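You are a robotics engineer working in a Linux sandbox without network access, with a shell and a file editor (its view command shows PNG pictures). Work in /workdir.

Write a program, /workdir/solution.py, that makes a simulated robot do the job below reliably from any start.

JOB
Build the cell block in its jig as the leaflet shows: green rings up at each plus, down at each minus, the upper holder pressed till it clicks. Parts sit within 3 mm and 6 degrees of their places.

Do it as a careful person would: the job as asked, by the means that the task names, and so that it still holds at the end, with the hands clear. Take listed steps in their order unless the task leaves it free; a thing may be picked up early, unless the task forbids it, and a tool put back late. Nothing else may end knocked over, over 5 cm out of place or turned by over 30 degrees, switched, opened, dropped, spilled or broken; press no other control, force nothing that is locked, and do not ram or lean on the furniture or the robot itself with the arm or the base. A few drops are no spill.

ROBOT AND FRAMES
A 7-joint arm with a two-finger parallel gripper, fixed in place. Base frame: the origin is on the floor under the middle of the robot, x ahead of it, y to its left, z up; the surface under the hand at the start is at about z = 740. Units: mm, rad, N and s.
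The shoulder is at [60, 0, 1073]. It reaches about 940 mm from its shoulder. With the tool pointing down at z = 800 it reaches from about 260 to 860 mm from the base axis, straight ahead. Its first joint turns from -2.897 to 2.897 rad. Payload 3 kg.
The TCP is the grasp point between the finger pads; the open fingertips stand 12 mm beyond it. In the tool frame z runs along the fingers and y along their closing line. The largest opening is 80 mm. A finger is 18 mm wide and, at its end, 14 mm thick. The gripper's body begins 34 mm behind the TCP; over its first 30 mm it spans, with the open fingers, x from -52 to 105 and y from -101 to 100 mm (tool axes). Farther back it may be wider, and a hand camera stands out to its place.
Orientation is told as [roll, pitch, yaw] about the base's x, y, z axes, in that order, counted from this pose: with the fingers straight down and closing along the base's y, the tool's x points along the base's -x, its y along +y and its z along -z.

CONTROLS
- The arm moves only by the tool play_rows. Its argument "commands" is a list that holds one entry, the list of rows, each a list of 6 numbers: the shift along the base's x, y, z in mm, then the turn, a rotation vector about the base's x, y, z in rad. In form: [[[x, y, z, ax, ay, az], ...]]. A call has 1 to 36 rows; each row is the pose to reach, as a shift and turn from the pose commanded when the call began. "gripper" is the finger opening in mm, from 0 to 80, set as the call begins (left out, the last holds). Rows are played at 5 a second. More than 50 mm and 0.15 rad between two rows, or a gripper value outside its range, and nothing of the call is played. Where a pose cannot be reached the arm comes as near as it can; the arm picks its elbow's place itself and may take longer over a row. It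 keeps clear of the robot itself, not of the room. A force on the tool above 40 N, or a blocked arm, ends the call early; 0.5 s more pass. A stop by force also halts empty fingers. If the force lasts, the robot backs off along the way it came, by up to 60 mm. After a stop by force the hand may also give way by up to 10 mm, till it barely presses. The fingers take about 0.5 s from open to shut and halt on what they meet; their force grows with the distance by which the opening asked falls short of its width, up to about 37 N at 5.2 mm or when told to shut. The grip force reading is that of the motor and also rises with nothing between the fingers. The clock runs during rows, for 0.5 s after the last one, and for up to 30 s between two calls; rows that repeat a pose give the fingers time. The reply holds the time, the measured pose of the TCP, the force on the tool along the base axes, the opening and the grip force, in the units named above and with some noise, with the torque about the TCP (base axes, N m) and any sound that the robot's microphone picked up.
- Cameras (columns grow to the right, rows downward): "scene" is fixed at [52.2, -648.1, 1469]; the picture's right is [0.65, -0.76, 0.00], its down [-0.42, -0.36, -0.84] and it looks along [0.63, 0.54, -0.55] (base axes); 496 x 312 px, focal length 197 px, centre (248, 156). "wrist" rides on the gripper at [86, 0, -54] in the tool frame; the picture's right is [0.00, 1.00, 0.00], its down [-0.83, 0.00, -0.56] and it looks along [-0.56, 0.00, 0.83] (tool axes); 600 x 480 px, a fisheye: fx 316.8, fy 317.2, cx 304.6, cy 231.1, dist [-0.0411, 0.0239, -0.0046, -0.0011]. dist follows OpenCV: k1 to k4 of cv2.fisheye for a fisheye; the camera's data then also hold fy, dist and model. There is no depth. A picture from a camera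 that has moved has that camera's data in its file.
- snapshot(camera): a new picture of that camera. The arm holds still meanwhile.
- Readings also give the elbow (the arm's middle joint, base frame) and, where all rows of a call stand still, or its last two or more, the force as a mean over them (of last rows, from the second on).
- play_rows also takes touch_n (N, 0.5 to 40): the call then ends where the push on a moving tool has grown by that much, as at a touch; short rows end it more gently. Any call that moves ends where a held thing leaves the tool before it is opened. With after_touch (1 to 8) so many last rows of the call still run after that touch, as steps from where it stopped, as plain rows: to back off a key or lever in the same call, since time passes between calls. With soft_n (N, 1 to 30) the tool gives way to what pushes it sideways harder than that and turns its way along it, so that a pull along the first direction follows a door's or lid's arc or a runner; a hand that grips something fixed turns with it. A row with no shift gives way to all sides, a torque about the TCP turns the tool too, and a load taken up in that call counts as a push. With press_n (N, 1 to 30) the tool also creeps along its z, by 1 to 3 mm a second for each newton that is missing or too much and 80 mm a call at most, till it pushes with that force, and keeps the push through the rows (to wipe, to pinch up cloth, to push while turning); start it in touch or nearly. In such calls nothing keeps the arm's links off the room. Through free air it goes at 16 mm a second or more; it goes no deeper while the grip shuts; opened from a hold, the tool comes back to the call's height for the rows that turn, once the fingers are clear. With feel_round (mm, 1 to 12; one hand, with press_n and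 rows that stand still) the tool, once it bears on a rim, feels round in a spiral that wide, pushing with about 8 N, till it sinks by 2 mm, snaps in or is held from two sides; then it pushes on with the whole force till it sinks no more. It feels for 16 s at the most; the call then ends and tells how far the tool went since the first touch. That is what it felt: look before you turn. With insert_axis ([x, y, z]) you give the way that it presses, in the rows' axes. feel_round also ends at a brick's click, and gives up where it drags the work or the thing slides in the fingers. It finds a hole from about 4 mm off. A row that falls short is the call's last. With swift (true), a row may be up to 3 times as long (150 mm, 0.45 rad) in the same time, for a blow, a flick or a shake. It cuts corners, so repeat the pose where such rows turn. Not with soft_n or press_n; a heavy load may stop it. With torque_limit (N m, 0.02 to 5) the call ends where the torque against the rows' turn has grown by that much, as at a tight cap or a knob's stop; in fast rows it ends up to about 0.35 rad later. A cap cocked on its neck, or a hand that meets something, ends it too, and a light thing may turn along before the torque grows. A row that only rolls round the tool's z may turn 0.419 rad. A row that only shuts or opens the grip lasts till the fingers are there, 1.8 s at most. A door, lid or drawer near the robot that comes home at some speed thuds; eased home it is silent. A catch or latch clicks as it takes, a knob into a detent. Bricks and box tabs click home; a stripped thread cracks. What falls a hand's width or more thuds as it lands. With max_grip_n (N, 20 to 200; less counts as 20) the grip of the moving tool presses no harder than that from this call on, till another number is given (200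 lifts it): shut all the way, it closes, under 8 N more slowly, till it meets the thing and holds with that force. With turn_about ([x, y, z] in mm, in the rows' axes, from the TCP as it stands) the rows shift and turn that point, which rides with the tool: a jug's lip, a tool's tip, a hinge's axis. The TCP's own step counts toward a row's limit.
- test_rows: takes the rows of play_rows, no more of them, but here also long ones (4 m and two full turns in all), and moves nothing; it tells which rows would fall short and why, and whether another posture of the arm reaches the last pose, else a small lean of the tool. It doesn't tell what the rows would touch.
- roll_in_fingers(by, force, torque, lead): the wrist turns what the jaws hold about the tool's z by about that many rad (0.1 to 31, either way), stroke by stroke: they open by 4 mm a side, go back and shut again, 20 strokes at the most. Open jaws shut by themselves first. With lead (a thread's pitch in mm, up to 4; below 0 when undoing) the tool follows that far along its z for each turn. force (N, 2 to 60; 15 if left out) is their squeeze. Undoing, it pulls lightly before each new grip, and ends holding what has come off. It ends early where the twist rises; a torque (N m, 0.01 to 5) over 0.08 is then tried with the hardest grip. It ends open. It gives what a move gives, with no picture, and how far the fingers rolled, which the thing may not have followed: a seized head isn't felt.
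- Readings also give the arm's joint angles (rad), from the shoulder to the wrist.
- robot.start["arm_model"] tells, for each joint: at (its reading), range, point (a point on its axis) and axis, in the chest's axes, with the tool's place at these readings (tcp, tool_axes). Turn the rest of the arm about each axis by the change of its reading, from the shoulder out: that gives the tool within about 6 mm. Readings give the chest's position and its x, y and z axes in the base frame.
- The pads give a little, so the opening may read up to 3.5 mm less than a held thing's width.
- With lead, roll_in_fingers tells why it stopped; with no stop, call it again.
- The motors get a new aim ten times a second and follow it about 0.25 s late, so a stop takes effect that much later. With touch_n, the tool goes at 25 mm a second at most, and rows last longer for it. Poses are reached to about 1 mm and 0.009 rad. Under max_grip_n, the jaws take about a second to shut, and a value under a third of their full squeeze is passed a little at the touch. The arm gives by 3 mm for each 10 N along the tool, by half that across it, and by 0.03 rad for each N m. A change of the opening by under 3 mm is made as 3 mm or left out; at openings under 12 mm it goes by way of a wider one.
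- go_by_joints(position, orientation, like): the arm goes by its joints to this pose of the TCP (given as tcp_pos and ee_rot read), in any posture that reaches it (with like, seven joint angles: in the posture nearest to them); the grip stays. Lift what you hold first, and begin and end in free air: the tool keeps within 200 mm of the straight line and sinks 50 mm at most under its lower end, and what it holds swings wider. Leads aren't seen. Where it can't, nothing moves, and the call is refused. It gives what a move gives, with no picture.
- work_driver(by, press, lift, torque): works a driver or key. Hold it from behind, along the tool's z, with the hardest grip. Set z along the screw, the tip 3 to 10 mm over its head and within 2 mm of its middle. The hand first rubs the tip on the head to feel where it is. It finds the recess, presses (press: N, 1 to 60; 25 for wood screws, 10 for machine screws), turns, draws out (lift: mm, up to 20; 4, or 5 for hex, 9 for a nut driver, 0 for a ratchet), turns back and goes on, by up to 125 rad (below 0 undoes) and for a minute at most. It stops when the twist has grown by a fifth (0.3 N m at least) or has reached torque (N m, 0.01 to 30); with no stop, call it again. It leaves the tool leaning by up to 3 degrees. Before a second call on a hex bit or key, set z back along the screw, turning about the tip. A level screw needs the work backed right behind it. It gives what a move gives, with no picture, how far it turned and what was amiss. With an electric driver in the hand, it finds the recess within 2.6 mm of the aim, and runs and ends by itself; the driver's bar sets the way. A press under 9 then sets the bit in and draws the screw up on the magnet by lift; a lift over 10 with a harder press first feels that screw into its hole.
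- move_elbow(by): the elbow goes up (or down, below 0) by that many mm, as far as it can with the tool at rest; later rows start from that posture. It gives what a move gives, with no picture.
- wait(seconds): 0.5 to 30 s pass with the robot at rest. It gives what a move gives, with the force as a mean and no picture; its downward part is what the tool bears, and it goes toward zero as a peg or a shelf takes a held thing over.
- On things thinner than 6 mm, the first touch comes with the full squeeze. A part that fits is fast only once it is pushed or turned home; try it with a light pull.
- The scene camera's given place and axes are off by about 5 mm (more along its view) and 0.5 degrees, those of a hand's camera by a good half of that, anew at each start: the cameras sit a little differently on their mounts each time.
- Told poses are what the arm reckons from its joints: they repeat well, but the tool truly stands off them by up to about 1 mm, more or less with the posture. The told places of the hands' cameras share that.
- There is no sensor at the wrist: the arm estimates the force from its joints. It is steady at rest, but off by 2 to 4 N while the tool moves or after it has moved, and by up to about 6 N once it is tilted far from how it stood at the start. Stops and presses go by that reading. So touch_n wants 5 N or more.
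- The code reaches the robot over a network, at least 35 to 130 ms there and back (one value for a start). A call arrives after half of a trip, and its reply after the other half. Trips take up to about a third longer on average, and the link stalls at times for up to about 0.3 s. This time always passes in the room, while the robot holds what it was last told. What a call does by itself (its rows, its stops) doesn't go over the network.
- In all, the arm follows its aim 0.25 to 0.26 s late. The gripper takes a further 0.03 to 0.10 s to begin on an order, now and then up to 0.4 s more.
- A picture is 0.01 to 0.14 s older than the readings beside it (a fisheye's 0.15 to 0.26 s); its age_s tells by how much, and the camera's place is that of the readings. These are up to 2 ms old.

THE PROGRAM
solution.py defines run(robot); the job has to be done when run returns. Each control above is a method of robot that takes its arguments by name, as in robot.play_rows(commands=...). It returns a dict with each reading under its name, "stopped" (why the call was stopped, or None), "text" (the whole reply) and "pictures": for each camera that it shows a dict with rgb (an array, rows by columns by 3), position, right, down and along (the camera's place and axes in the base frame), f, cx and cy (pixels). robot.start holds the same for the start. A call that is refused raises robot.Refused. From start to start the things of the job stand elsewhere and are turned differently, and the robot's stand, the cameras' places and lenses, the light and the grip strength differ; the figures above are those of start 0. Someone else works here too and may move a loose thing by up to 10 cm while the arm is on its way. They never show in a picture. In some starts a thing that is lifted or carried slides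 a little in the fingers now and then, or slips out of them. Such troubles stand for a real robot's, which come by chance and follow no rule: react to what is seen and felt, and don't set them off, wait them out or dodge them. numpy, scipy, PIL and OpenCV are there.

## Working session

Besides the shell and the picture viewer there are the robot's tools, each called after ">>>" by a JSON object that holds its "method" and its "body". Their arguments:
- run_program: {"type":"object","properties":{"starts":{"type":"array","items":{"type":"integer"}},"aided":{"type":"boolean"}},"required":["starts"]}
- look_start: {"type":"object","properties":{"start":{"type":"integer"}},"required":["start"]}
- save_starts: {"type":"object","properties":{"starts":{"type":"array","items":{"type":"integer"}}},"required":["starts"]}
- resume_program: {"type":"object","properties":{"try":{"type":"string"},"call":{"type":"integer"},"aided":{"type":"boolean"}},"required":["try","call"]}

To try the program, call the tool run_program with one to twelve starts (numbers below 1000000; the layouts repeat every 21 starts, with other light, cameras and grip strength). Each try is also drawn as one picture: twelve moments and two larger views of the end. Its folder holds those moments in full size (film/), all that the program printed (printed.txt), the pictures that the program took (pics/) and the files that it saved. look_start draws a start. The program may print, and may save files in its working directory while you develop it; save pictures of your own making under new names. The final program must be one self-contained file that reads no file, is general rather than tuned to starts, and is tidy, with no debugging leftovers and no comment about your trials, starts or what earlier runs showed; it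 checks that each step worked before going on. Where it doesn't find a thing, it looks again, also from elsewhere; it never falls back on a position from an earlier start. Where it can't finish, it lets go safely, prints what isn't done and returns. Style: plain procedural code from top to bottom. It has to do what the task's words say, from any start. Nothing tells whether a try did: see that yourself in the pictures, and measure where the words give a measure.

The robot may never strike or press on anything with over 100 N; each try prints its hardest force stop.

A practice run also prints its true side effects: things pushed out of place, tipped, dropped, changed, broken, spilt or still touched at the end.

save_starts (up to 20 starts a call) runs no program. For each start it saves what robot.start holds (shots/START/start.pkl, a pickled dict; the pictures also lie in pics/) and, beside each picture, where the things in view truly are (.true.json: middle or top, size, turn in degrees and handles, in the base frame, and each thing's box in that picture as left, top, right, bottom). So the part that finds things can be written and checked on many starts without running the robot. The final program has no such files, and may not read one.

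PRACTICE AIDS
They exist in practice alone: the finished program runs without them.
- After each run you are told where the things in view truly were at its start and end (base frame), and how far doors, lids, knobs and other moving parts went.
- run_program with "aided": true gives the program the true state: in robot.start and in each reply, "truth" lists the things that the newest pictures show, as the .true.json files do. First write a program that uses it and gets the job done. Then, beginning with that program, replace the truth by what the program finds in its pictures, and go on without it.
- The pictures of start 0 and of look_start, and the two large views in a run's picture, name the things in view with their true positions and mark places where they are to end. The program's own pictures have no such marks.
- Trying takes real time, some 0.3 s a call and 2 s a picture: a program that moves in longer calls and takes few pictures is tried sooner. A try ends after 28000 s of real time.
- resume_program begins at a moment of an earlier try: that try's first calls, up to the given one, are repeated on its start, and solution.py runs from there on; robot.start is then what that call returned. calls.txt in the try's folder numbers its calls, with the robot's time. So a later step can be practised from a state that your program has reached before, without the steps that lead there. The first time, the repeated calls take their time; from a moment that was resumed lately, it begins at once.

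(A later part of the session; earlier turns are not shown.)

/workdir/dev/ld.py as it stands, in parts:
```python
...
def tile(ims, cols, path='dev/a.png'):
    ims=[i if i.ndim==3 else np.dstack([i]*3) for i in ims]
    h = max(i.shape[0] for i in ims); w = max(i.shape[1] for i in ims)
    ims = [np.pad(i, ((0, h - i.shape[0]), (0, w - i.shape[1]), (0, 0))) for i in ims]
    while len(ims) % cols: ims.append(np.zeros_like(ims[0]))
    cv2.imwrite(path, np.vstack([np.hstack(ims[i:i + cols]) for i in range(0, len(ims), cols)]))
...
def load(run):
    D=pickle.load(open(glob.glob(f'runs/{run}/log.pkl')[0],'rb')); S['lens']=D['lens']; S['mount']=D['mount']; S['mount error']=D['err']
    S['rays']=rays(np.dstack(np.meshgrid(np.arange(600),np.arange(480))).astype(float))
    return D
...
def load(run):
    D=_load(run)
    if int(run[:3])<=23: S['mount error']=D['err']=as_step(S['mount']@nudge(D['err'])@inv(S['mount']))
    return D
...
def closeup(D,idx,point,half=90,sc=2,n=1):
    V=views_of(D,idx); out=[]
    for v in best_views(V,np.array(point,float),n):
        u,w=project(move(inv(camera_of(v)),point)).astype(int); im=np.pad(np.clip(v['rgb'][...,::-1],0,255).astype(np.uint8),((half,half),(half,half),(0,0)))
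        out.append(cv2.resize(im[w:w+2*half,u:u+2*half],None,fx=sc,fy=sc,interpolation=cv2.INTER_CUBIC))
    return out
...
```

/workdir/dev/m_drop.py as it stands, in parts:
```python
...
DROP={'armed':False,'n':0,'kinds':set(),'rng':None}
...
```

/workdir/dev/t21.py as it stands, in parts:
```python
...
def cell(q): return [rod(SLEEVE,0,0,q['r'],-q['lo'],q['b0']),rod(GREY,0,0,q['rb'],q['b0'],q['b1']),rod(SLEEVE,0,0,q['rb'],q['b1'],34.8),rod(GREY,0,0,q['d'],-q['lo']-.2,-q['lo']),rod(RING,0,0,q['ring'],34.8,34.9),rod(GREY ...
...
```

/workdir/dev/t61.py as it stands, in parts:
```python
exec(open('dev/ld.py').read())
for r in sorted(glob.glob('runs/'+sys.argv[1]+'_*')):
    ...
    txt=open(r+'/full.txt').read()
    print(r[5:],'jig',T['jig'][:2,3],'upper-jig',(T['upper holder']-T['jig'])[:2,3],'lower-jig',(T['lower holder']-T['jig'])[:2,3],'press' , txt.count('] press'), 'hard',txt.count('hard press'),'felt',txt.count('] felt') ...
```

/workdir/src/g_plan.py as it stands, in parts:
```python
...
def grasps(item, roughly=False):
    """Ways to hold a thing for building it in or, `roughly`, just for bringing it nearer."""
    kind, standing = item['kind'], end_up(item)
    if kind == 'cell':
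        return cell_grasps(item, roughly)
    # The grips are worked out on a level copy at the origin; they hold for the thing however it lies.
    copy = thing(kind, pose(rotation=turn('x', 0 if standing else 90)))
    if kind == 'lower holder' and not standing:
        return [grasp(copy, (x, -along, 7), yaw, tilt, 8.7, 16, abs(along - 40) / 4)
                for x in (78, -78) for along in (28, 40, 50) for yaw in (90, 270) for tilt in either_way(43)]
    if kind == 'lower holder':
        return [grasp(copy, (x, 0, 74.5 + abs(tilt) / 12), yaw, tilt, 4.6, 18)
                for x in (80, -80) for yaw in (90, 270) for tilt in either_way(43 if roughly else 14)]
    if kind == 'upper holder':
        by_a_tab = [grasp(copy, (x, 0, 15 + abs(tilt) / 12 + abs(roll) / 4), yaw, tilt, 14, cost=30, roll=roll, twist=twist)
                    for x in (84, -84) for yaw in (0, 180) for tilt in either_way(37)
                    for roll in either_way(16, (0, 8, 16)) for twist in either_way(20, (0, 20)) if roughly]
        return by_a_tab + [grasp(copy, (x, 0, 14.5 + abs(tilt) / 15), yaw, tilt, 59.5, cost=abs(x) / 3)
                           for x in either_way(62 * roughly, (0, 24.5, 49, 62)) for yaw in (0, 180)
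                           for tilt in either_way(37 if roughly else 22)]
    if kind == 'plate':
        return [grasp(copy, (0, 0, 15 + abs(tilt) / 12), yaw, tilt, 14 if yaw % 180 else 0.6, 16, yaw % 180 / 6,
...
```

```bash
cd /workdir; grep -rl "not set down" runs/*/printed.txt runs/*/calls.txt 2>/dev/null | head; for r in runs/026_* runs/031_* runs/032_*; do echo $r endgrips $(grep -c "PART cell.*38.5" $r/full.txt) forced $(grep -c "FORCED DROP cell" $r/full.txt) slips $(grep -c "the cell slipped" $r/full.txt) tipped $(grep -c "tipped over" $r/full.txt); done; sed -n '126,136p;234,246p;273,286p;297,310p' runs/032_start64/full.txt | cut -c1-170
```

```text
runs/026_start21 endgrips 3 forced 6 slips 2 tipped 0
runs/026_start22 endgrips 4 forced 6 slips 3 tipped 0
runs/026_start23 endgrips 0 forced 0 slips 0 tipped 0
runs/026_start24 endgrips 0 forced 0 slips 0 tipped 0
runs/026_start25 endgrips 0 forced 5 slips 0 tipped 0
runs/026_start27 endgrips 4 forced 1 slips 1 tipped 0
runs/026_start28 endgrips 3 forced 5 slips 0 tipped 0
runs/026_start29 endgrips 5 forced 2 slips 0 tipped 0
runs/026_start36 endgrips 4 forced 2 slips 0 tipped 0
runs/026_start37 endgrips 4 forced 5 slips 0 tipped 0
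runs/026_start38 endgrips 4 forced 2 slips 0 tipped 0
runs/026_start40 endgrips 4 forced 5 slips 0 tipped 0
runs/031_start42 endgrips 3 forced 0 slips 3 tipped 0
runs/031_start43 endgrips 5 forced 0 slips 3 tipped 0
runs/031_start44 endgrips 3 forced 0 slips 0 tipped 0
runs/031_start45 endgrips 3 forced 0 slips 0 tipped 0
runs/031_start46 endgrips 3 forced 0 slips 1 tipped 0
runs/031_start47 endgrips 4 forced 0 slips 4 tipped 0
runs/031_start48 endgrips 4 forced 0 slips 0 tipped 0
runs/031_start49 endgrips 3 forced 0 slips 0 tipped 0
runs/031_start50 endgrips 3 forced 0 slips 0 tipped 0
runs/031_start51 endgrips 3 forced 0 slips 0 tipped 0
runs/031_start52 endgrips 3 forced 0 slips 0 tipped 0
runs/031_start53 endgrips 3 forced 0 slips 1 tipped 0
runs/032_start54 endgrips 3 forced 3 slips 1 tipped 0
runs/032_start55 endgrips 4 forced 6 slips 2 tipped 0
runs/032_start56 endgrips 4 forced 2 slips 0 tipped 0
runs/032_start57 endgrips 7 forced 0 slips 3 tipped 0
runs/032_start58 endgrips 3 forced 3 slips 0 tipped 0
runs/032_start59 endgrips 0 forced 4 slips 3 tipped 0
runs/032_start60 endgrips 3 forced 1 slips 0 tipped 0
runs/032_start61 endgrips 4 forced 3 slips 0 tipped 0
runs/032_start63 endgrips 5 forced 3 slips 0 tipped 0
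runs/032_start64 endgrips 3 forced 5 slips 2 tipped 1
runs/032_start66 endgrips 3 forced 1 slips 0 tipped 0
runs/032_start72 endgrips 0 forced 2 slips 0 tipped 0
[316 p87] nearer cell [ 710.77 -170.22  781.54] [15.  0. -0.] [0. 0. 0.] [417.19 377.91 773.2 ]
[318 p88] locate cell [0.02 0.31 0.56] 0.77
[320 p89] locate cell [-0.52 -0.1  -0.97] 0.72
[320 p89] locate cell [ 0.75  0.15 -0.73] 0.73
[324 p89] pick cell [-0.45  0.26  0.1   0.    0.23 -0.07] width 20.5 34.3
[327 p90] grip [-0.06 -0.15 -0.31  0.26 -0.15 -0.02] [0.73, 0.65, 0.59, 0.59, 0.58, 0.24, -0.12, 0.3, 0.3, 0.15, 0.55]
[334 p90] landed [ 0.19 -0.12  0.15  0.14 -0.4  -0.03] [0.6, 0.5, 3.2]
plus cell in the near row, column 5: a cell stood the wrong way up and has been tipped over
[357 p99] CHECKPOINT stock
[357 p99] STEP plus cell in the near row, column 5
[357 p99] nearer cell [432.93 387.83 750.09] [-55.93  30.65  20.73] [0. 0. 0.] [417.19 377.91 775.2 ]
[577 p156] PART cell [417.19 377.91 775.  ] [90.  0.  0.] [ -0.    0.  -38.5]
[579 p157] locate cell [ 0.21 -1.64  0.48] 0.92
[581 p158] locate cell [-0.14 -0.4  -0.16] 0.81
[581 p158] locate cell [ 0.08  0.41 -0.46] 0.85
[584 p158] pick cell [ 0.08  0.05  0.06 -0.17 -0.17 -0.18] width 20.1 34.2
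[587 p159] grip [ 0.17  0.07  0.01  1.31  0.14 -0.14] [0.63, 0.59, 0.53, 0.54, 0.27, 0.12, 0.1, 0.34, 0.32, 0.53, 0.51]
[587 p159] base [-0.56 -0.02  0.2   0.    0.    0.32] 0.74
[593 p159] settled [ 0.14 -0.46  0.39  0.39  0.08  0.11] [-0.4, 2.0, -0.1]
[594 p159] down [ 0.   -0.51  1.19  0.39  0.08  0.11] [-1.0, 1.2, 0.8]
[598 p160] placed [ 0.07 -0.29 -0.34] [ 0.  0. -0.] 0.82
[598 p160] CHECKPOINT 
[598 p160] STEP minus cell in the near row, column 4
[598 p160] nearer cell [635.57 231.72 756.57] [ 82.79 -29.76   3.76] [0. 0. 0.] [417.19 377.91 750.27]
[673 p179] PART cell [485.1  364.54 775.  ] [75. -0.  0.] [  0.    0.  -38.5]
[675 p180] locate cell [-0.41 -0.9   0.51] 0.93
[677 p181] locate cell [-0.04 -0.37 -0.65] 0.86
[677 p181] locate cell [ 0.12  0.44 -0.5 ] 0.9
[680 p181] pick cell [-0.01 -0.44 -0.53 -0.11 -0.23  0.11] width 19.8 34.1
[683 p182] grip [-0.03 -0.01 -0.38  0.56 -0.02 -0.02] [0.7, 0.64, 0.58, 0.58, 0.29, 0.25, 0.25, 0.35, 0.36, 0.21, 0.13]
[683 p182] base [ 0.02 -0.67  0.36  0.    0.   -0.12] 0.72
[689 p182] settled [ 0.25  0.34  0.78  0.04  0.1  -0.27] [-0.9, -0.1, -1.3]
[690 p182] down [ 0.21 -0.39  2.07  0.04  0.1  -0.27] [0.0, -0.2, -0.8]
[694 p183] placed [ 0.16 -0.    0.05] [ 0. -0. -0.] 0.85
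[694 p183] CHECKPOINT 
[694 p183] STEP minus cell in the near row, column 6
minus cell in the near row, column 6: no cell was found
[715 p192] propped cell [706.89 388.94 773.93 yaw -59.02 tilt -40.21 37.00] 0.16740088105726872 0.5526315789473685
[734 p195] PART cell [417.19 377.91 775.  ] [60. -0. -0.] [ -0.   -0.  -38.5]
[736 p196] locate cell [1.22 8.5  0.15] 0.78
[738 p197] locate cell [-0.12 -0.2  -0.45] 0.82
[738 p197] locate cell [ 0.18  0.31 -0.39] 0.83
[745 p197] pick cell [-0.16 -0.53 -0.29 -0.23 -0.11 -0.1 ] width 19.8 33.7
[748 p198] grip [-0.13 -0.09 -0.35  0.41 -0.01  0.03] [0.76, 0.7, 0.62, 0.62, 0.29, 0.23, 0.23, 0.36, 0.36, 0.26, 0.64]
[748 p198] base [ 0.37 -0.08  0.33  0.    0.    0.1 ] 0.76
[754 p198] settled [-0.76 -0.31  1.03  0.18 -0.01  0.45] [0.1, -0.3, -0.1]
[755 p198] down [-0.04 -0.35  1.52  0.01  0.1   0.34] [1.3, -0.4, 0.3]
[759 p199] placed [-0.11  0.11 -0.03] [0. 0. 0.] 0.87
[759 p199] CHECKPOINT 
[759 p199] STEP board
[763 p201] locate board [0.34 0.39 0.63] 0.81
[763 p201] inspect [ 0.04  0.22  0.13  0.64 -0.    0.01] [-0.04  0.12 -6.18 -0.64 -0.   -0.28]
```

```bash
cd /workdir; cat > dev/t63.py <<'E'
exec(open('dev/ld.py').read())
import re
for r in sorted(glob.glob('runs/031_*')+glob.glob('runs/032_*')):
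    txt=open(r+'/full.txt').read()
    if 'snap' not in txt: continue
    D=pickle.load(open(r+'/log.pkl','rb')); T={t['kind']:t['pose'] for t in D['things'] if 'placed' in t}
    L=txt.split('\n'); k=[i for i,l in enumerate(L) if 'snap' in l][0]
    at=np.array(eval(L[k][L[k].rindex('['):]))
    how='press' if any('] press' in l for l in L[k-8:k+2]) else 'held '
    bo=[l for l in L[:k] if '] placed' in l][-1]
    print(r[5:],how,'click-lower',(at[:2]-T['lower holder'][:2,3]),'z',at[2],'upper-lower',(T['upper holder']-T['lower holder'])[:2,3],'lower-jig',(T['lower holder']-T['jig'])[:2,3],'board',bo[bo.index('placed')+7:][:22], L[k+1][-20:])
E
python dev/t63.py; tail -12 runs/032_start54/calls.txt | cut -c1-400
```

```text
031_start42 held  click-lower [ 0.7  -0.06] z 828.5 upper-lower [ 1.73 -0.25] lower-jig [ 0.73 -0.32] board [ 0.09  2.13 -0.03] [0 16] [-1.5, 0.3, 4.8]
031_start43 press click-lower [-0.1   0.68] z 837.2 upper-lower [ 0.7  -0.69] lower-jig [-0.07  0.6 ] board [ 0.47 -0.12  1.35] [  04] [1.9, 4.9, 11.8]
031_start44 press click-lower [-0.72 -1.4 ] z 836.5 upper-lower [ 0.03 -1.01] lower-jig [0.13 0.89] board [ 0.73 -2.11  1.98] [0 56] [2.4, 7.0, 10.7]
031_start45 press click-lower [0.3  0.01] z 836.8 upper-lower [ 0.31 -0.33] lower-jig [-0.84 -0.7 ] board [ 0.36  0.24 -0.  ] [  ] [-2.6, -2.0, 11.6]
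031_start46 press click-lower [0.21 0.86] z 838.1 upper-lower [0.32 0.02] lower-jig [-0.38  0.62] board [-0.39 -0.3   1.86] [0 5] [-0.4, 3.7, 10.3]
031_start47 held  click-lower [ 0.76 -1.07] z 829.0 upper-lower [ 1.6  -0.49] lower-jig [1.15 0.99] board [ 0.85 -0.8   1.26] [0 4] [-1.8, -0.6, 7.5]
031_start48 press click-lower [1.3  0.85] z 837.0 upper-lower [ 1.81 -0.36] lower-jig [-0.72  0.24] board [-0.22  2.22  1.63] [0 3] [-2.2, 5.1, 12.5]
031_start49 press click-lower [0.14 0.34] z 837.3 upper-lower [ 0.32 -0.23] lower-jig [ 0.54 -1.12] board [ 0.31 -0.16  1.63] [0 04] [2.5, 4.8, 10.1]
031_start50 press click-lower [0.33 0.19] z 837.2 upper-lower [0.04 0.13] lower-jig [-0.86 -0.53] board [ 0.59 -2.08  1.84] [0   ] [2.0, 0.6, 11.2]
031_start51 press click-lower [-0.01  0.14] z 836.8 upper-lower [ 0.38 -0.37] lower-jig [-0.99 -0.64] board [0.45 1.15 0.58] [ 0.  49] [2.6, 2.7, 14.8]
031_start52 press click-lower [0.46 0.38] z 836.6 upper-lower [ 0.67 -0.13] lower-jig [-0.6   0.94] board [ 0.08  0.02 -0.41] [0 1] [-0.9, 1.1, 13.0]
031_start53 press click-lower [ 0.64 -0.03] z 837.3 upper-lower [0.43 0.18] lower-jig [-0.74  0.3 ] board [-0.26 -1.42  1.89] [  ] [-0.9, -4.0, 11.5]
032_start55 press click-lower [-0.39  0.49] z 836.4 upper-lower [-0.38  0.08] lower-jig [ 0.96 -1.03] board [ 0.21 -0.47  0.91] [0 23] [2.6, 2.9, 11.1]
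032_start56 press click-lower [0.13 0.56] z 836.9 upper-lower [0.92 0.18] lower-jig [ 0.71 -0.99] board [ 0.31  1.14 -0.21] [0 1] [-1.7, 2.6, 16.8]
032_start57 held  click-lower [ 1.02 -0.82] z 828.0 upper-lower [ 0.84 -1.04] lower-jig [-0.11 -0.6 ] board [0.14 0.12 1.38] [0.   01] [-0.2, 3.2, 5.8]
032_start60 press click-lower [ 0.04 -0.09] z 837.4 upper-lower [ 0.08 -0.12] lower-jig [-0.68  1.19] board [ 0.08 -1.07  1.54] [0 3] [2.5, -0.8, 11.7]
032_start61 press click-lower [0.65 0.57] z 837.0 upper-lower [ 0.7  -0.45] lower-jig [0.75 0.76] board [-0.43 -1.77  2.36] [  72] [3.6, 1.2, 10.7]
032_start63 held  click-lower [ 0.6  -0.62] z 829.3 upper-lower [ 1.5  -0.27] lower-jig [ 0.77 -0.57] board [-0.03  1.32  0.29] [0 04] [-1.9, 0.6, 8.1]
032_start64 press click-lower [0.77 0.8 ] z 837.8 upper-lower [ 1.02 -0.35] lower-jig [-0.45  1.18] board [ 0.24 -0.46  0.46] [  44] [-2.4, 4.7, 9.3]
032_start66 press click-lower [0.09 0.32] z 837.5 upper-lower [-0.07  0.04] lower-jig [-0.93  0.91] board [-0.85  2.72 -0.41] [0 31] [2.0, 0.7, 10.3]
544 1056.3 s play_rows
545 1057.8 s play_rows
546 1058.6 s play_rows
547 1059.4 s play_rows
548 1060.3 s play_rows
549 1061.7 s play_rows
550 1062.5 s play_rows
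551 1063.2 s play_rows
552 1064.0 s play_rows
553 1065.4 s play_rows
554 1066.2 s play_rows
555 1067.0 s play_rows
```

```bash
cd /workdir; cat > dev/t64.py <<'E'
exec(open('dev/ld.py').read())
import re
ims=[]
for r in sys.argv[1:]:
    D=load(r); txt=open(f'runs/{r}/full.txt').read()
    k=int(re.findall(r'p(\d+)\] STEP upper holder',txt)[0])+1
    h=[t for t in D['things'] if t['kind']=='lower holder'][0]
    im=closeup(D,[k],h['pose'][:3,3]+(0,0,70),half=165,sc=2)[0]; cv2.putText(im,r,(5,20),0,.7,(255,255,255),2); ims.append(im)
tile(ims,2)
E
python dev/t64.py 032_start64 032_start55; grep marks runs/032_start64/full.txt runs/032_start55/full.txt; cat runs/032_start64/printed.txt | head -30; head -5 runs/032_start64/calls.txt
```

```text
runs/032_start64/full.txt:[10 p5] marks [1. 0. 1. 0. 1. 0.]
runs/032_start55/full.txt:[10 p5] marks [1. 0. 1. 0. 1. 0.]
s cell in the far row, column 2: the cell was dropped on purpose
minus cell in the far row, column 4: the cell slipped out of the fingers
minus cell in the far row, column 6: the cell was dropped on purpose
minus cell in the near row, column 4: the cell was dropped on purpose
minus cell in the near row, column 6: no cell was found
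board: the board was dropped on purpose
upper holder: the upper holder was dropped on purpose
nickel plate 2: the plate was dropped on purpose
The cell block is built.
1 13.3 s play_rows
2 13.4 s snapshot
3 18.1 s play_rows
4 18.2 s snapshot
5 20.2 s play_rows
```

View /workdir/dev/a.png

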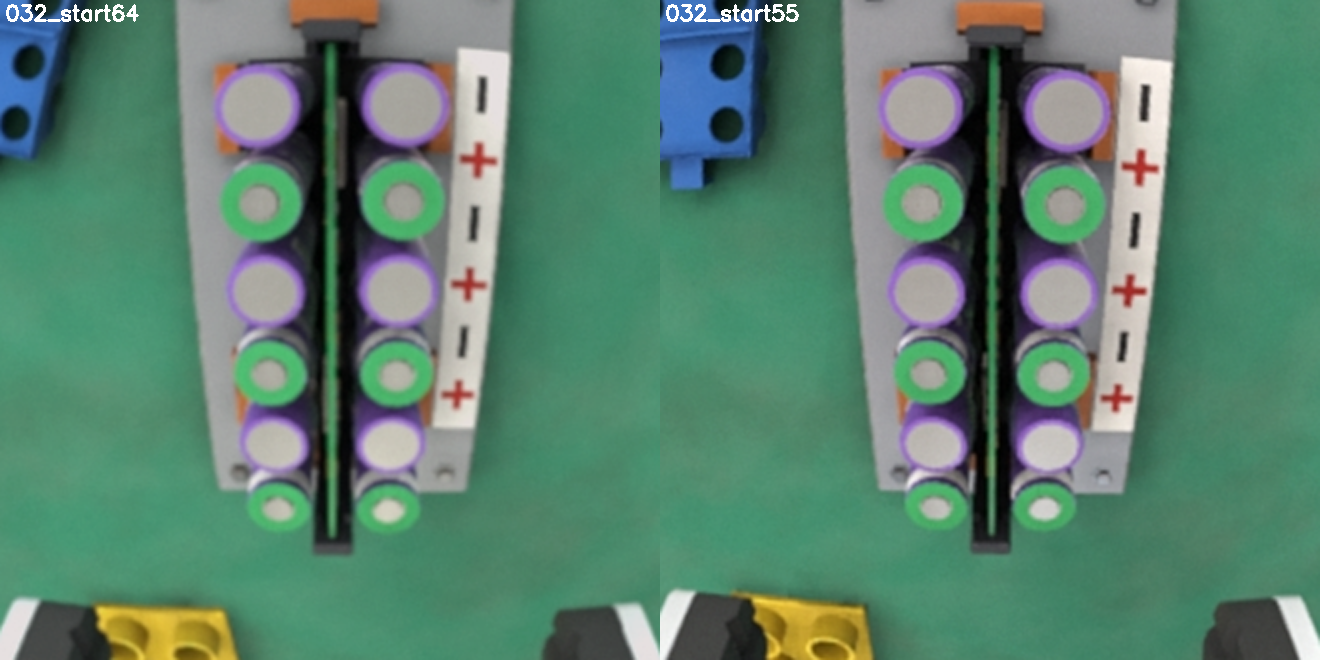

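```bash
cd /workdir; sed -n '318,372p' runs/032_start64/full.txt | cut -c1-150; grep -n "\] down\|felt" runs/032_start64/full.txt | cut -c1-110 | head -20
```

```text
board: the board was dropped on purpose
[797 p212] CHECKPOINT stock
[797 p212] STEP board
[797 p212] PART board [506.47 497.66 742.29] [20.96  0.    0.  ] [-0. 13. 33.]
[799 p213] locate board [0.41 0.34 0.25] 0.82
[801 p214] locate board [0.6  0.12 0.12] 0.83
[801 p214] locate board [-0.37 -0.11  0.22] 0.8
[804 p214] pick board [-0.4  -0.02  3.89 -0.    0.    0.14] width 64.8 34.0
[813 p214] landed [-0.04  0.27  0.37 -0.11 -0.11 -0.4 ] [0.8, 0.4, 2.9]
[817 p215] locate board [ 0.15  0.05 -0.36] 0.86
[828 p215] pick board [-0.11  0.33  0.49  0.43  0.06 -0.16] width 0.9 33.7
[833 p215] landed [-0.64 -0.53 -7.69  0.   -0.18  0.11] [-1.5, -0.7, 2.4]
[840 p215] pick board [ 0.23  0.03  0.6   0.11  0.11 -0.  ] width 0.6 34.1
[843 p216] board [-0.    0.47 -0.   -0.16 -0.   -0.55] 0.63 overhang 0.8499999999999943
[843 p216] base [-0.24  0.59 -0.    0.    0.   -0.18] 0.7
[849 p216] settled [-0.71 -0.15  0.05 -0.05 -0.11 -0.28] [-0.1, -0.5, 0.0]
[850 p216] threaded [  0.98  -0.7  -47.94   0.24   0.17   0.01] [0.3, -1.9, 0.2]
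[851 p216] down [ 1.19 -0.76  0.16  0.07  0.   -0.22] [-2.1, -4.1, 3.8]
[852 p217] overhang -0.9000000000000057
[856 p218] placed [ 0.24 -0.46  0.46] [ 0.    0.   -0.08] 0.55
[856 p218] CHECKPOINT 
[856 p218] STEP upper holder
[858 p219] base [ 0.14 -0.23  0.45  0.    0.   -0.01] 0.74
[858 p219] PART upper holder [710.05 -24.06 740.17] [69.54  0.    0.  ] [-0.   0.  14.5]
[860 p220] locate upper holder [ 0.25 -0.43  0.62] 0.9
[862 p221] locate upper holder [ 0.1   0.56 -1.25] 0.97
[862 p221] locate upper holder [-0.    0.02  0.05] 0.96
[865 p221] pick upper holder [-0.69 -0.4   0.3   0.17  0.    0.13] width 59.8 34.1
[867 p221] FORCED DROP upper holder [710.  -23.7 920. ]
[868 p221] >> None {'heard': 'thud'} [626.2, 65.5, 919.4]
upper holder: the upper holder was dropped on purpose
[889 p230] CHECKPOINT stock
[889 p230] STEP upper holder
[891 p231] base [-0.06  0.09  0.4   0.    0.    0.03] 0.75
[891 p231] PART upper holder [708.48 -23.99 739.2 ] [ 69.63 -13.12   4.87] [ 0.    0.   15.43]
[893 p232] locate upper holder [0.83 0.1  1.53] 0.98
[895 p233] locate upper holder [ 0.02 -0.05 -1.04] 0.89
[895 p233] locate upper holder [-0.02  0.07  0.26] 0.91
[898 p233] pick upper holder [-0.76 -0.03 -0.    0.04 -0.02 -0.15] width 59.8 34.1
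[901 p234] grip [-0.1  -0.27  0.2  -0.64  0.25  0.11] [0.96, 0.89, 0.83, 0.83, 0.83, 0.83, 0.83, 0.83, 0.83, 0.83, 0.32]
[901 p234] base [-0.44 -0.09  0.38  0.    0.    0.  ] 1.0
[907 p234] settled [-0.33  0.26  0.13  0.15 -0.15  0.17] [0.5, -0.1, -1.5]
[908 p234] down [ 1.69 -1.18 -3.89  0.24 -0.32  0.28] [-0.3, 0.8, -0.1]
[912 p235] resting [-0.12  0.79  4.06] 0.98
[915 p235] press 3 [0.07 1.   4.74] [-2.2, 0.2, 5.0]
[916 p235] press 1 [-0.03  1.    4.74] [-2.6, 2.5, 9.3]
[917 p235] press -1 [0.17 1.   4.34] [-3.7, 2.5, 13.0]
[918 p235] >> None {'heard': 'snap'} [594.3, 101.5, 837.8]
[918 p235] press -3 [0.77 0.8  1.44] [-2.4, 4.7, 9.3]
[921 p236] placed [ 0.89 -0.06  0.16] [ 0.   0.  -0.2] 0.95
[921 p236] CHECKPOINT 
[921 p236] STEP nickel plate 1
[923 p237] base [ 0.09 -0.17  0.52  0.    0.    0.04] 1.0
[923 p237] PART plate [ 539.36 -350.45  739.1 ] [-78.39   0.     0.  ] [ 0. -0. 15.]
[926 p238] locate plate [ 0.02 -0.34  1.53] 0.96
22:[79 p28] down [ 0.11  0.14  0.23 -0.15 -0.22 -0.27] [0.1, -1.3, 1.6]
34:[100 p32] down [ 0.02 -0.41  0.3   0.16 -0.15  0.09] [0.8, -0.4, 2.5]
57:[158 p49] down [-0.05 -0.55 -0.68  0.05 -0.31 -0.25] [1.2, 1.0, 4.2]
69:[179 p53] down [ -0.5    0.7  -14.13  -0.45  -0.06   0.25] [-0.8, 1.1, 1.8]
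71:[180 p53] felt [-1.22 -0.87 -0.64  0.47  0.17 -0.04] ['the tool went since the first touch: [1.2, -0.3, -13
83:[201 p57] down [ 0.28  0.09 -0.22 -0.09  0.15 -0.22] [-0.8, 0.4, 4.0]
112:[277 p75] down [ 0.17 -0.34 -0.31  0.05  0.17  0.01] [-0.1, 0.3, 2.8]
151:[390 p105] down [-0.35 -0.43 -0.56 -0.25  0.01 -0.03] [-0.8, 1.2, 4.0]
173:[448 p120] down [ 0.74 -0.54 -0.39  0.12 -0.21 -0.05] [2.9, -0.4, 0.9]
198:[505 p137] down [ 0.3  -0.73 -0.89 -0.01 -0.13  0.07] [0.7, 1.3, 4.1]
223:[554 p152] down [ 0.37 -0.29 -1.57  0.12 -0.11  0.1 ] [1.0, -1.3, 5.1]
242:[594 p159] down [ 0.   -0.51  1.19  0.39  0.08  0.11] [-1.0, 1.2, 0.8]
281:[690 p182] down [ 0.21 -0.39  2.07  0.04  0.1  -0.27] [0.0, -0.2, -0.8]
305:[755 p198] down [-0.04 -0.35  1.52  0.01  0.1   0.34] [1.3, -0.4, 0.3]
335:[851 p216] down [ 1.19 -0.76  0.16  0.07  0.   -0.22] [-2.1, -4.1, 3.8]
360:[908 p234] down [ 1.69 -1.18 -3.89  0.24 -0.32  0.28] [-0.3, 0.8, -0.1]
379:[942 p240] down [ 0.21 -0.37 -0.59  0.05 -0.2  -0.07] [-1.5, -0.5, 4.9]
403:[1002 p257] down [ 0.37 -0.59 -0.55  0.15 -0.13 -0.09] [-1.6, -0.7, 3.6]
416:[1029 p262] down [ 0.08 -0.5  -1.4  -0.06 -0.17  0.44] [0.3, -0.6, 4.0]
420:[1038 p263] down [ 0.06 -0.46 -1.09  0.41 -0.35  0.27] [-1.5, 1.1, 5.1]
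```

View /workdir/runs/032_start64/film.png

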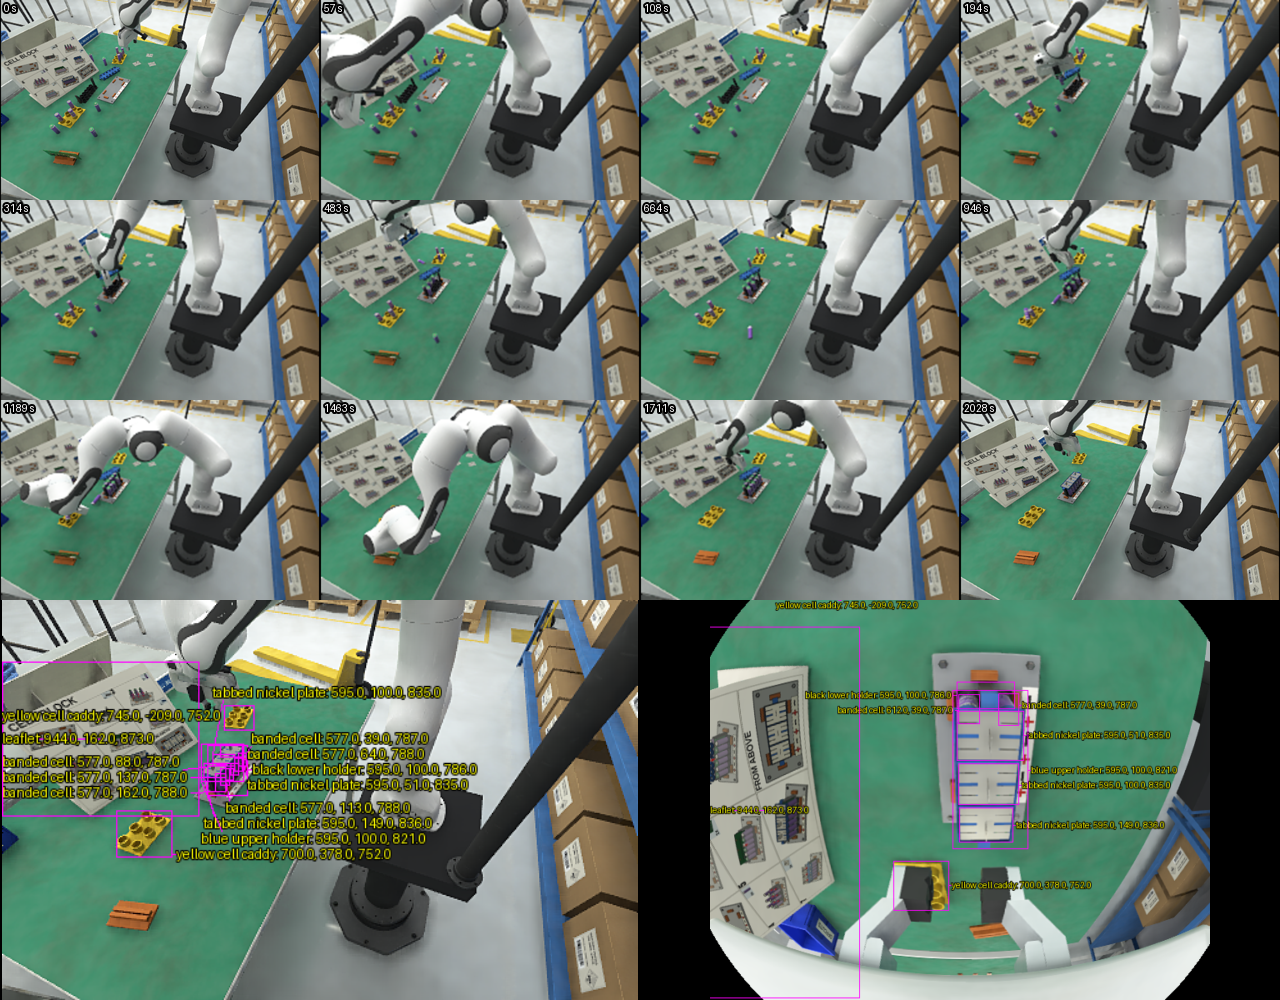

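```bash
cd /workdir; for s in 55 54 61 63 59; do echo == $s; grep -A1 "FORCED DROP cell\|held thing left" runs/032_start$s/full.txt | grep -v "^--" | grep "FORCED\|>>" | cut -c1-140; done; echo; grep -n "PART cell\|nearer\|FORCED\|: the\|: no\|propped" runs/032_start55/full.txt | cut -c1-140
```

```text
== 55
[95 p31] FORCED DROP cell [810.8 391.5 919.9]
[96 p31] >> None {'heard': 'thud'} [684.3, 325.4, 919.8]
[248 p66] FORCED DROP cell [474.6 399.  899.5]
[249 p66] >> None {'heard': 'thud'} [473.9, 398.8, 919.9]
[284 p79] FORCED DROP cell [469.9 399.5 802.6]
[337 p95] >> stopped in row 9: the held thing left the tool; the commande {'heard': 'thud'} [453.1, 344.5, 920.5]
[476 p138] >> stopped in row 4: the held thing left the tool; the commande {} [691.5, 377.0, 918.5]
[623 p170] FORCED DROP cell [ 670.4 -249.   856.3]
[676 p185] FORCED DROP cell [ 651.7 -108.9  920.4]
[677 p185] >> None {'heard': 'thud'} [629.1, -33.0, 920.1]
[782 p208] FORCED DROP cell [400.5 474.6 920.2]
[783 p208] >> None {'heard': 'thud'} [400.2, 467.6, 919.9]
== 54
[146 p40] >> stopped in row 5: the held thing left the tool; the commande {} [762.4, -88.1, 826.7]
[303 p75] FORCED DROP cell [691.5 390.3 919.9]
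[304 p75] >> None {'heard': 'thud, thud'} [635.1, 311.1, 920.3]
[337 p86] FORCED DROP cell [ 692.7 -248.5  919. ]
[482 p114] FORCED DROP cell [446.8 404.9 919.7]
[483 p114] >> None {'heard': 'thud, thud'} [489.4, 302.3, 919.9]
== 61
[224 p55] FORCED DROP cell [640.6 394.9 919.7]
[225 p55] >> None {'heard': 'thud'} [618.6, 299.8, 920.1]
[376 p89] FORCED DROP cell [452.2 390.1 920.2]
[377 p89] >> None {'heard': 'thud, thud'} [497.1, 266.0, 919.6]
[409 p100] FORCED DROP cell [325.6 372.5 869.9]
[410 p100] >> None {'heard': 'thud'} [329.0, 372.9, 919.7]
[513 p131] >> stopped in row 6: the held thing left the tool; the commande {} [633.2, 503.5, 785.7]
[563 p143] >> stopped in row 32: the held thing left the tool; the command {} [444.6, 406.8, 838.1]
== 63
[203 p51] FORCED DROP cell [620.7  37.  919.8]
[204 p51] >> None {'heard': 'thud'} [579.7, 113.1, 919.9]
[393 p88] FORCED DROP cell [ 677.4 -182.3  920.4]
[497 p109] FORCED DROP cell [408.5 437.7 920.6]
[498 p109] >> None {'heard': 'thud, thud'} [441.3, 370.0, 920.1]
== 59
[38 p16] >> stopped in row 14: the held thing left the tool; the command {} [623.8, 149.4, 920.4]
[134 p39] FORCED DROP cell [736.8  65.  920. ]
[135 p39] >> None {'heard': 'thud'} [630.3, 147.7, 920.1]
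[165 p50] FORCED DROP cell [653.1 -47.2 920.6]
[166 p50] >> None {'heard': 'thud'} [622.3, 108.5, 920.6]
[200 p63] FORCED DROP cell [521.8 335.3 920.5]
[201 p63] >> None {'heard': 'thud'} [591.9, 202.0, 920.2]
[274 p84] >> stopped in row 6: the held thing left the tool; the commande {} [369.9, 459.6, 821.3]
[330 p100] FORCED DROP cell [368.8 465.8 920.7]
[331 p100] >> None {'heard': 'thud, thud'} [414.1, 420.9, 920.4]
[366 p113] >> stopped in row 14: the held thing left the tool; the command {'heard': 'thud, thud'} [387.5, 515.6, 920.0]
[472 p139] >> stopped in row 6: the held thing left the tool; the commande {'heard': 'thud'} [428.8, 411.4, 920.6]

9:[41 p16] FORCED DROP lower holder [717.7 113.  920.6]
10:lower holder: the lower holder was dropped on purpose
11:[63 p25] propped lower holder [690.92 195.69 746.08 yaw 136.02 tilt 8.77 8.88] 0.4881720430107527 0.9
26:[85 p29] PART cell [810.89 391.12 774.65] [210.    11.   -19.05] [-0.  0. 35.]
31:[95 p31] FORCED DROP cell [810.8 391.5 919.9]
33:plus cell in the far row, column 1: the cell was dropped on purpose
39:[124 p42] PART cell [ 833.06 -191.38  774.44] [15.  0.  0.] [-0. -0. 27.]
53:[151 p49] PART cell [ 763.27 -141.05  774.16] [15.  0.  0.] [-0. -0. 27.]
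65:[172 p53] PART cell [636.59 317.09 774.29] [60.  0.  0.] [ 0. -0. 27.]
77:[195 p57] PART cell [ 668.84 -203.24  780.03] [60.  0.  0.] [ 0.  0. 27.]
89:[217 p61] nearer cell [654.21 473.24 750.28] [-43.22  15.07  16.03] [0. 0. 0.] [445.19 406.48 750.3 ]
96:[238 p64] nearer cell [445.19 406.48 750.3 ] [-15.     9.58  35.74] [0. 0. 0.] [445.19 406.48 775.2 ]
101:[248 p66] FORCED DROP cell [474.6 399.  899.5]
103:plus cell in the near row, column 3: the cell was dropped on purpose
108:[274 p77] nearer cell [440.39 407.53 750.58] [-15.32   9.78  35.69] [0. 0. 0.] [445.19 406.48 775.2 ]
113:[284 p79] FORCED DROP cell [469.9 399.5 802.6]
114:plus cell in the near row, column 3: the cell was dropped on purpose
119:[310 p90] nearer cell [435.65 408.24 750.59] [-0.12  0.08 37.  ] [ 0.  0. 15.] [400.59 444.52 775.2 ]
126:[327 p93] PART cell [400.59 444.52 775.2 ] [90.  0.  0.] [-0.  0. 27.]
131:[337 p95] >> stopped in row 9: the held thing left the tool; the commande {'heard': 'thud'} [453.1, 344.5, 920.5]
132:plus cell in the near row, column 3: the cell slipped out of the fingers
138:[364 p106] nearer cell [385.5  495.73 749.95] [111.88 -34.33 -13.79] [0. 0. 0.] [445.19 406.48 775.2 ]
145:[381 p109] PART cell [445.19 406.48 775.2 ] [75.  0.  0.] [-0.  0. 27.]
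157:plus cell in the near row, column 5: no cell for this place was found
162:plus cell in the near row, column 5: no cell for this place was found
163:[448 p133] propped cell [764.26 402.41 762.76 yaw 179.49 tilt -51.85 -8.60] 0.3088235294117647 0.5154639175257731
166:[448 p133] nearer cell [740.78 422.87 782.04] [60.    6.06 -3.5 ] [0. 0. 0.] [445.19 406.48 775.  ]
173:[464 p136] nearer cell [693.22 378.69 782.2 ] [60.  0. -0.] [0. 0. 0.] [554.23 340.19 775.  ]
178:[476 p138] >> stopped in row 4: the held thing left the tool; the commande {} [691.5, 377.0, 918.5]
179:plus cell in the near row, column 5: the cell slipped out of the fingers
180:[497 p147] propped cell [764.73 402.24 762.41 yaw 179.61 tilt -51.80 -8.65] 0.20253164556962025 0.5610859728506787
183:[497 p147] nearer cell [693.45 378.81 782.08] [75.  0.  0.] [0. 0. 0.] [554.23 340.19 775.  ]
190:[512 p150] nearer cell [764.73 402.24 762.41] [159.48  -4.91 -13.11] [  0.   0. -30.] [422.44 249.48 750.28]
197:[528 p153] nearer cell [422.44 249.48 750.28] [-30.    18.5   32.04] [0. 0. 0.] [422.44 249.48 775.2 ]
204:[548 p156] PART cell [422.44 249.48 775.2 ] [60.  0.  0.] [ 0. -0. 27.]
216:[570 p160] PART cell [738.03 331.2  782.74] [60.  0. -0.] [ -0.  -0. -27.]
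229:[590 p164] PART cell [ 716.86 -246.92  780.88] [15.  0. -0.] [ -0.  -0. -27.]
241:[612 p168] PART cell [ 671.1  -248.91  781.33] [15.  0. -0.] [ -0.  -0. -27.]
246:[623 p170] FORCED DROP cell [ 670.4 -249.   856.3]
247:minus cell in the far row, column 6: the cell was dropped on purpose
250:[645 p179] PART cell [ 670.45 -249.15  782.03] [0. 0. 0.] [ -0.   0. -27.]
262:[666 p183] PART cell [ 666.79 -157.15  781.45] [15.  0. -0.] [  0.   -0.  -38.5]
267:[676 p185] FORCED DROP cell [ 651.7 -108.9  920.4]
269:minus cell in the near row, column 2: the cell was dropped on purpose
273:[700 p194] PART cell [553.75 339.11 775.54] [60.  0. -0.] [ -0.    0.  -38.5]
289:[730 p199] PART cell [444.53 405.08 775.76] [90.  0.  0.] [ -0.    0.  -38.5]
301:[755 p203] nearer cell [581.79 -76.55 749.89] [118.66  -0.    -0.  ] [0. 0. 0.] [400.59 444.52 750.3 ]
308:[771 p206] nearer cell [400.59 444.52 750.3 ] [ 90. -37.   0.] [0. 0. 0.] [400.59 444.52 775.  ]
313:[782 p208] FORCED DROP cell [400.5 474.6 920.2]
315:minus cell in the near row, column 6: the cell was dropped on purpose
318:[804 p217] PART cell [398.3  460.27 775.25] [90.  0.  0.] [ -0.    0.  -38.5]
372:[908 p237] FORCED DROP plate [ 575.6 -273.   920. ]
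374:nickel plate 1: the plate was dropped on purpose
```

```bash
cd /workdir; cat > solution.py <<'E'
def run(robot):
    r=robot.start
    print(r['text'][:900])
    for rows in ([[0,0,15,0,0,0],[0,0,30,0,0,0],[0,0,60,0,0,0],[0,0,90,0,0,0]],):
        print(robot.test_rows(commands=[rows])['text'][:600])
E
sed -n '519,530p' runs/032_start54/calls.txt
```

```text
519 1020.7 s play_rows
520 1021.9 s play_rows
521 1025.2 s play_rows
522 1027.2 s play_rows
523 1029.0 s play_rows
524 1036.3 s play_rows
525 1037.9 s play_rows
526 1038.6 s play_rows
527 1039.4 s play_rows
528 1040.4 s play_rows
529 1041.9 s play_rows
530 1042.7 s play_rows
```

>>> {"method": "resume_program", "body": {"try": "032_start54", "call": 524}}

```text
start 54: the program ran to its end; ended at 1036 s after 1 calls; force stops 0; side effects: none; picture: runs/033_start54/film.png
truly, at the start (base frame, mm): black lower holder middle [744.0, 199.0, 776.0], turned 136.0 degrees; green sensing board middle [671.0, 534.0, 781.0], turned -30.0 degrees; banded cell middle [873.0, -192.0, 775.0], turned 40.0 degrees; banded cell middle [681.0, -211.0, 781.0], turned -31.0 degrees; banded cell middle [724.0, -260.0, 781.0], turned 110.0 degrees; banded cell middle [678.0, -256.0, 781.0], turned 63.0 degrees; banded cell middle [762.0, -88.0, 775.0], turned 153.0 degrees; banded cell middle [500.0, 363.0, 775.0], turned -57.0 degrees; banded cell middle [685.0, -165.0, 781.0], turned -125.0 degrees; banded cell middle [729.0, 338.0, 781.0], turned -177.0 degrees; banded cell middle [736.0, 384.0, 781.0], turned 89.0 degrees; banded cell middle [559.0, 443.0, 775.0], turned 1.0 degrees; banded cell middle [690.0, 391.0, 781.0], turned 42.0 degrees; tabbed nickel plate middle [547.0, -186.0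, 750.0], turned 179.0 degrees; tabbed nickel plate middle [809.0, -295.0, 750.0], turned -23.0 degrees; tabbed nickel plate middle [541.0, -350.0, 750.0], turned -96.0 degrees
truly, at the end (base frame, mm): 
t: 1036.3
tcp_pos: [444.3, 428.4, 919.5]
ee_rot: [0.002, -0.536, 1.56]
contact_force: [-0.3, -0.6, 0.0]
torque: [0.27, -0.06, -0.14]
opening: 32.8
gripper_force: 0.0
joint angles: [0.265, 0.602, 0.475, 1.719, -2.833, -0.565, 1.967]
elbow: [281.1, 99.1, 1292.0]
out of reach, approached as far as the arm can: row 9 (row 9: joint 5, 6 at its end (1 is at the shoulder); short by 11.0 mm and 0.14 rad)
joints allow a turn about the tool's z of: [0.175, -5.585]
chest position: [0.1, 0.1, 1072.9]
chest axes: [[1.0, 0.0001, 0.0], [-0.0001, 1.0, 0.0], [0.0, 0.0, 1.0]]
would fall short: row 2, 3, 4 (row 2: joint 5, 6 at its end (1 is at the shoulder); short by 17.0 mm and 0.017 rad; another posture of the arm reaches the last pose)
```

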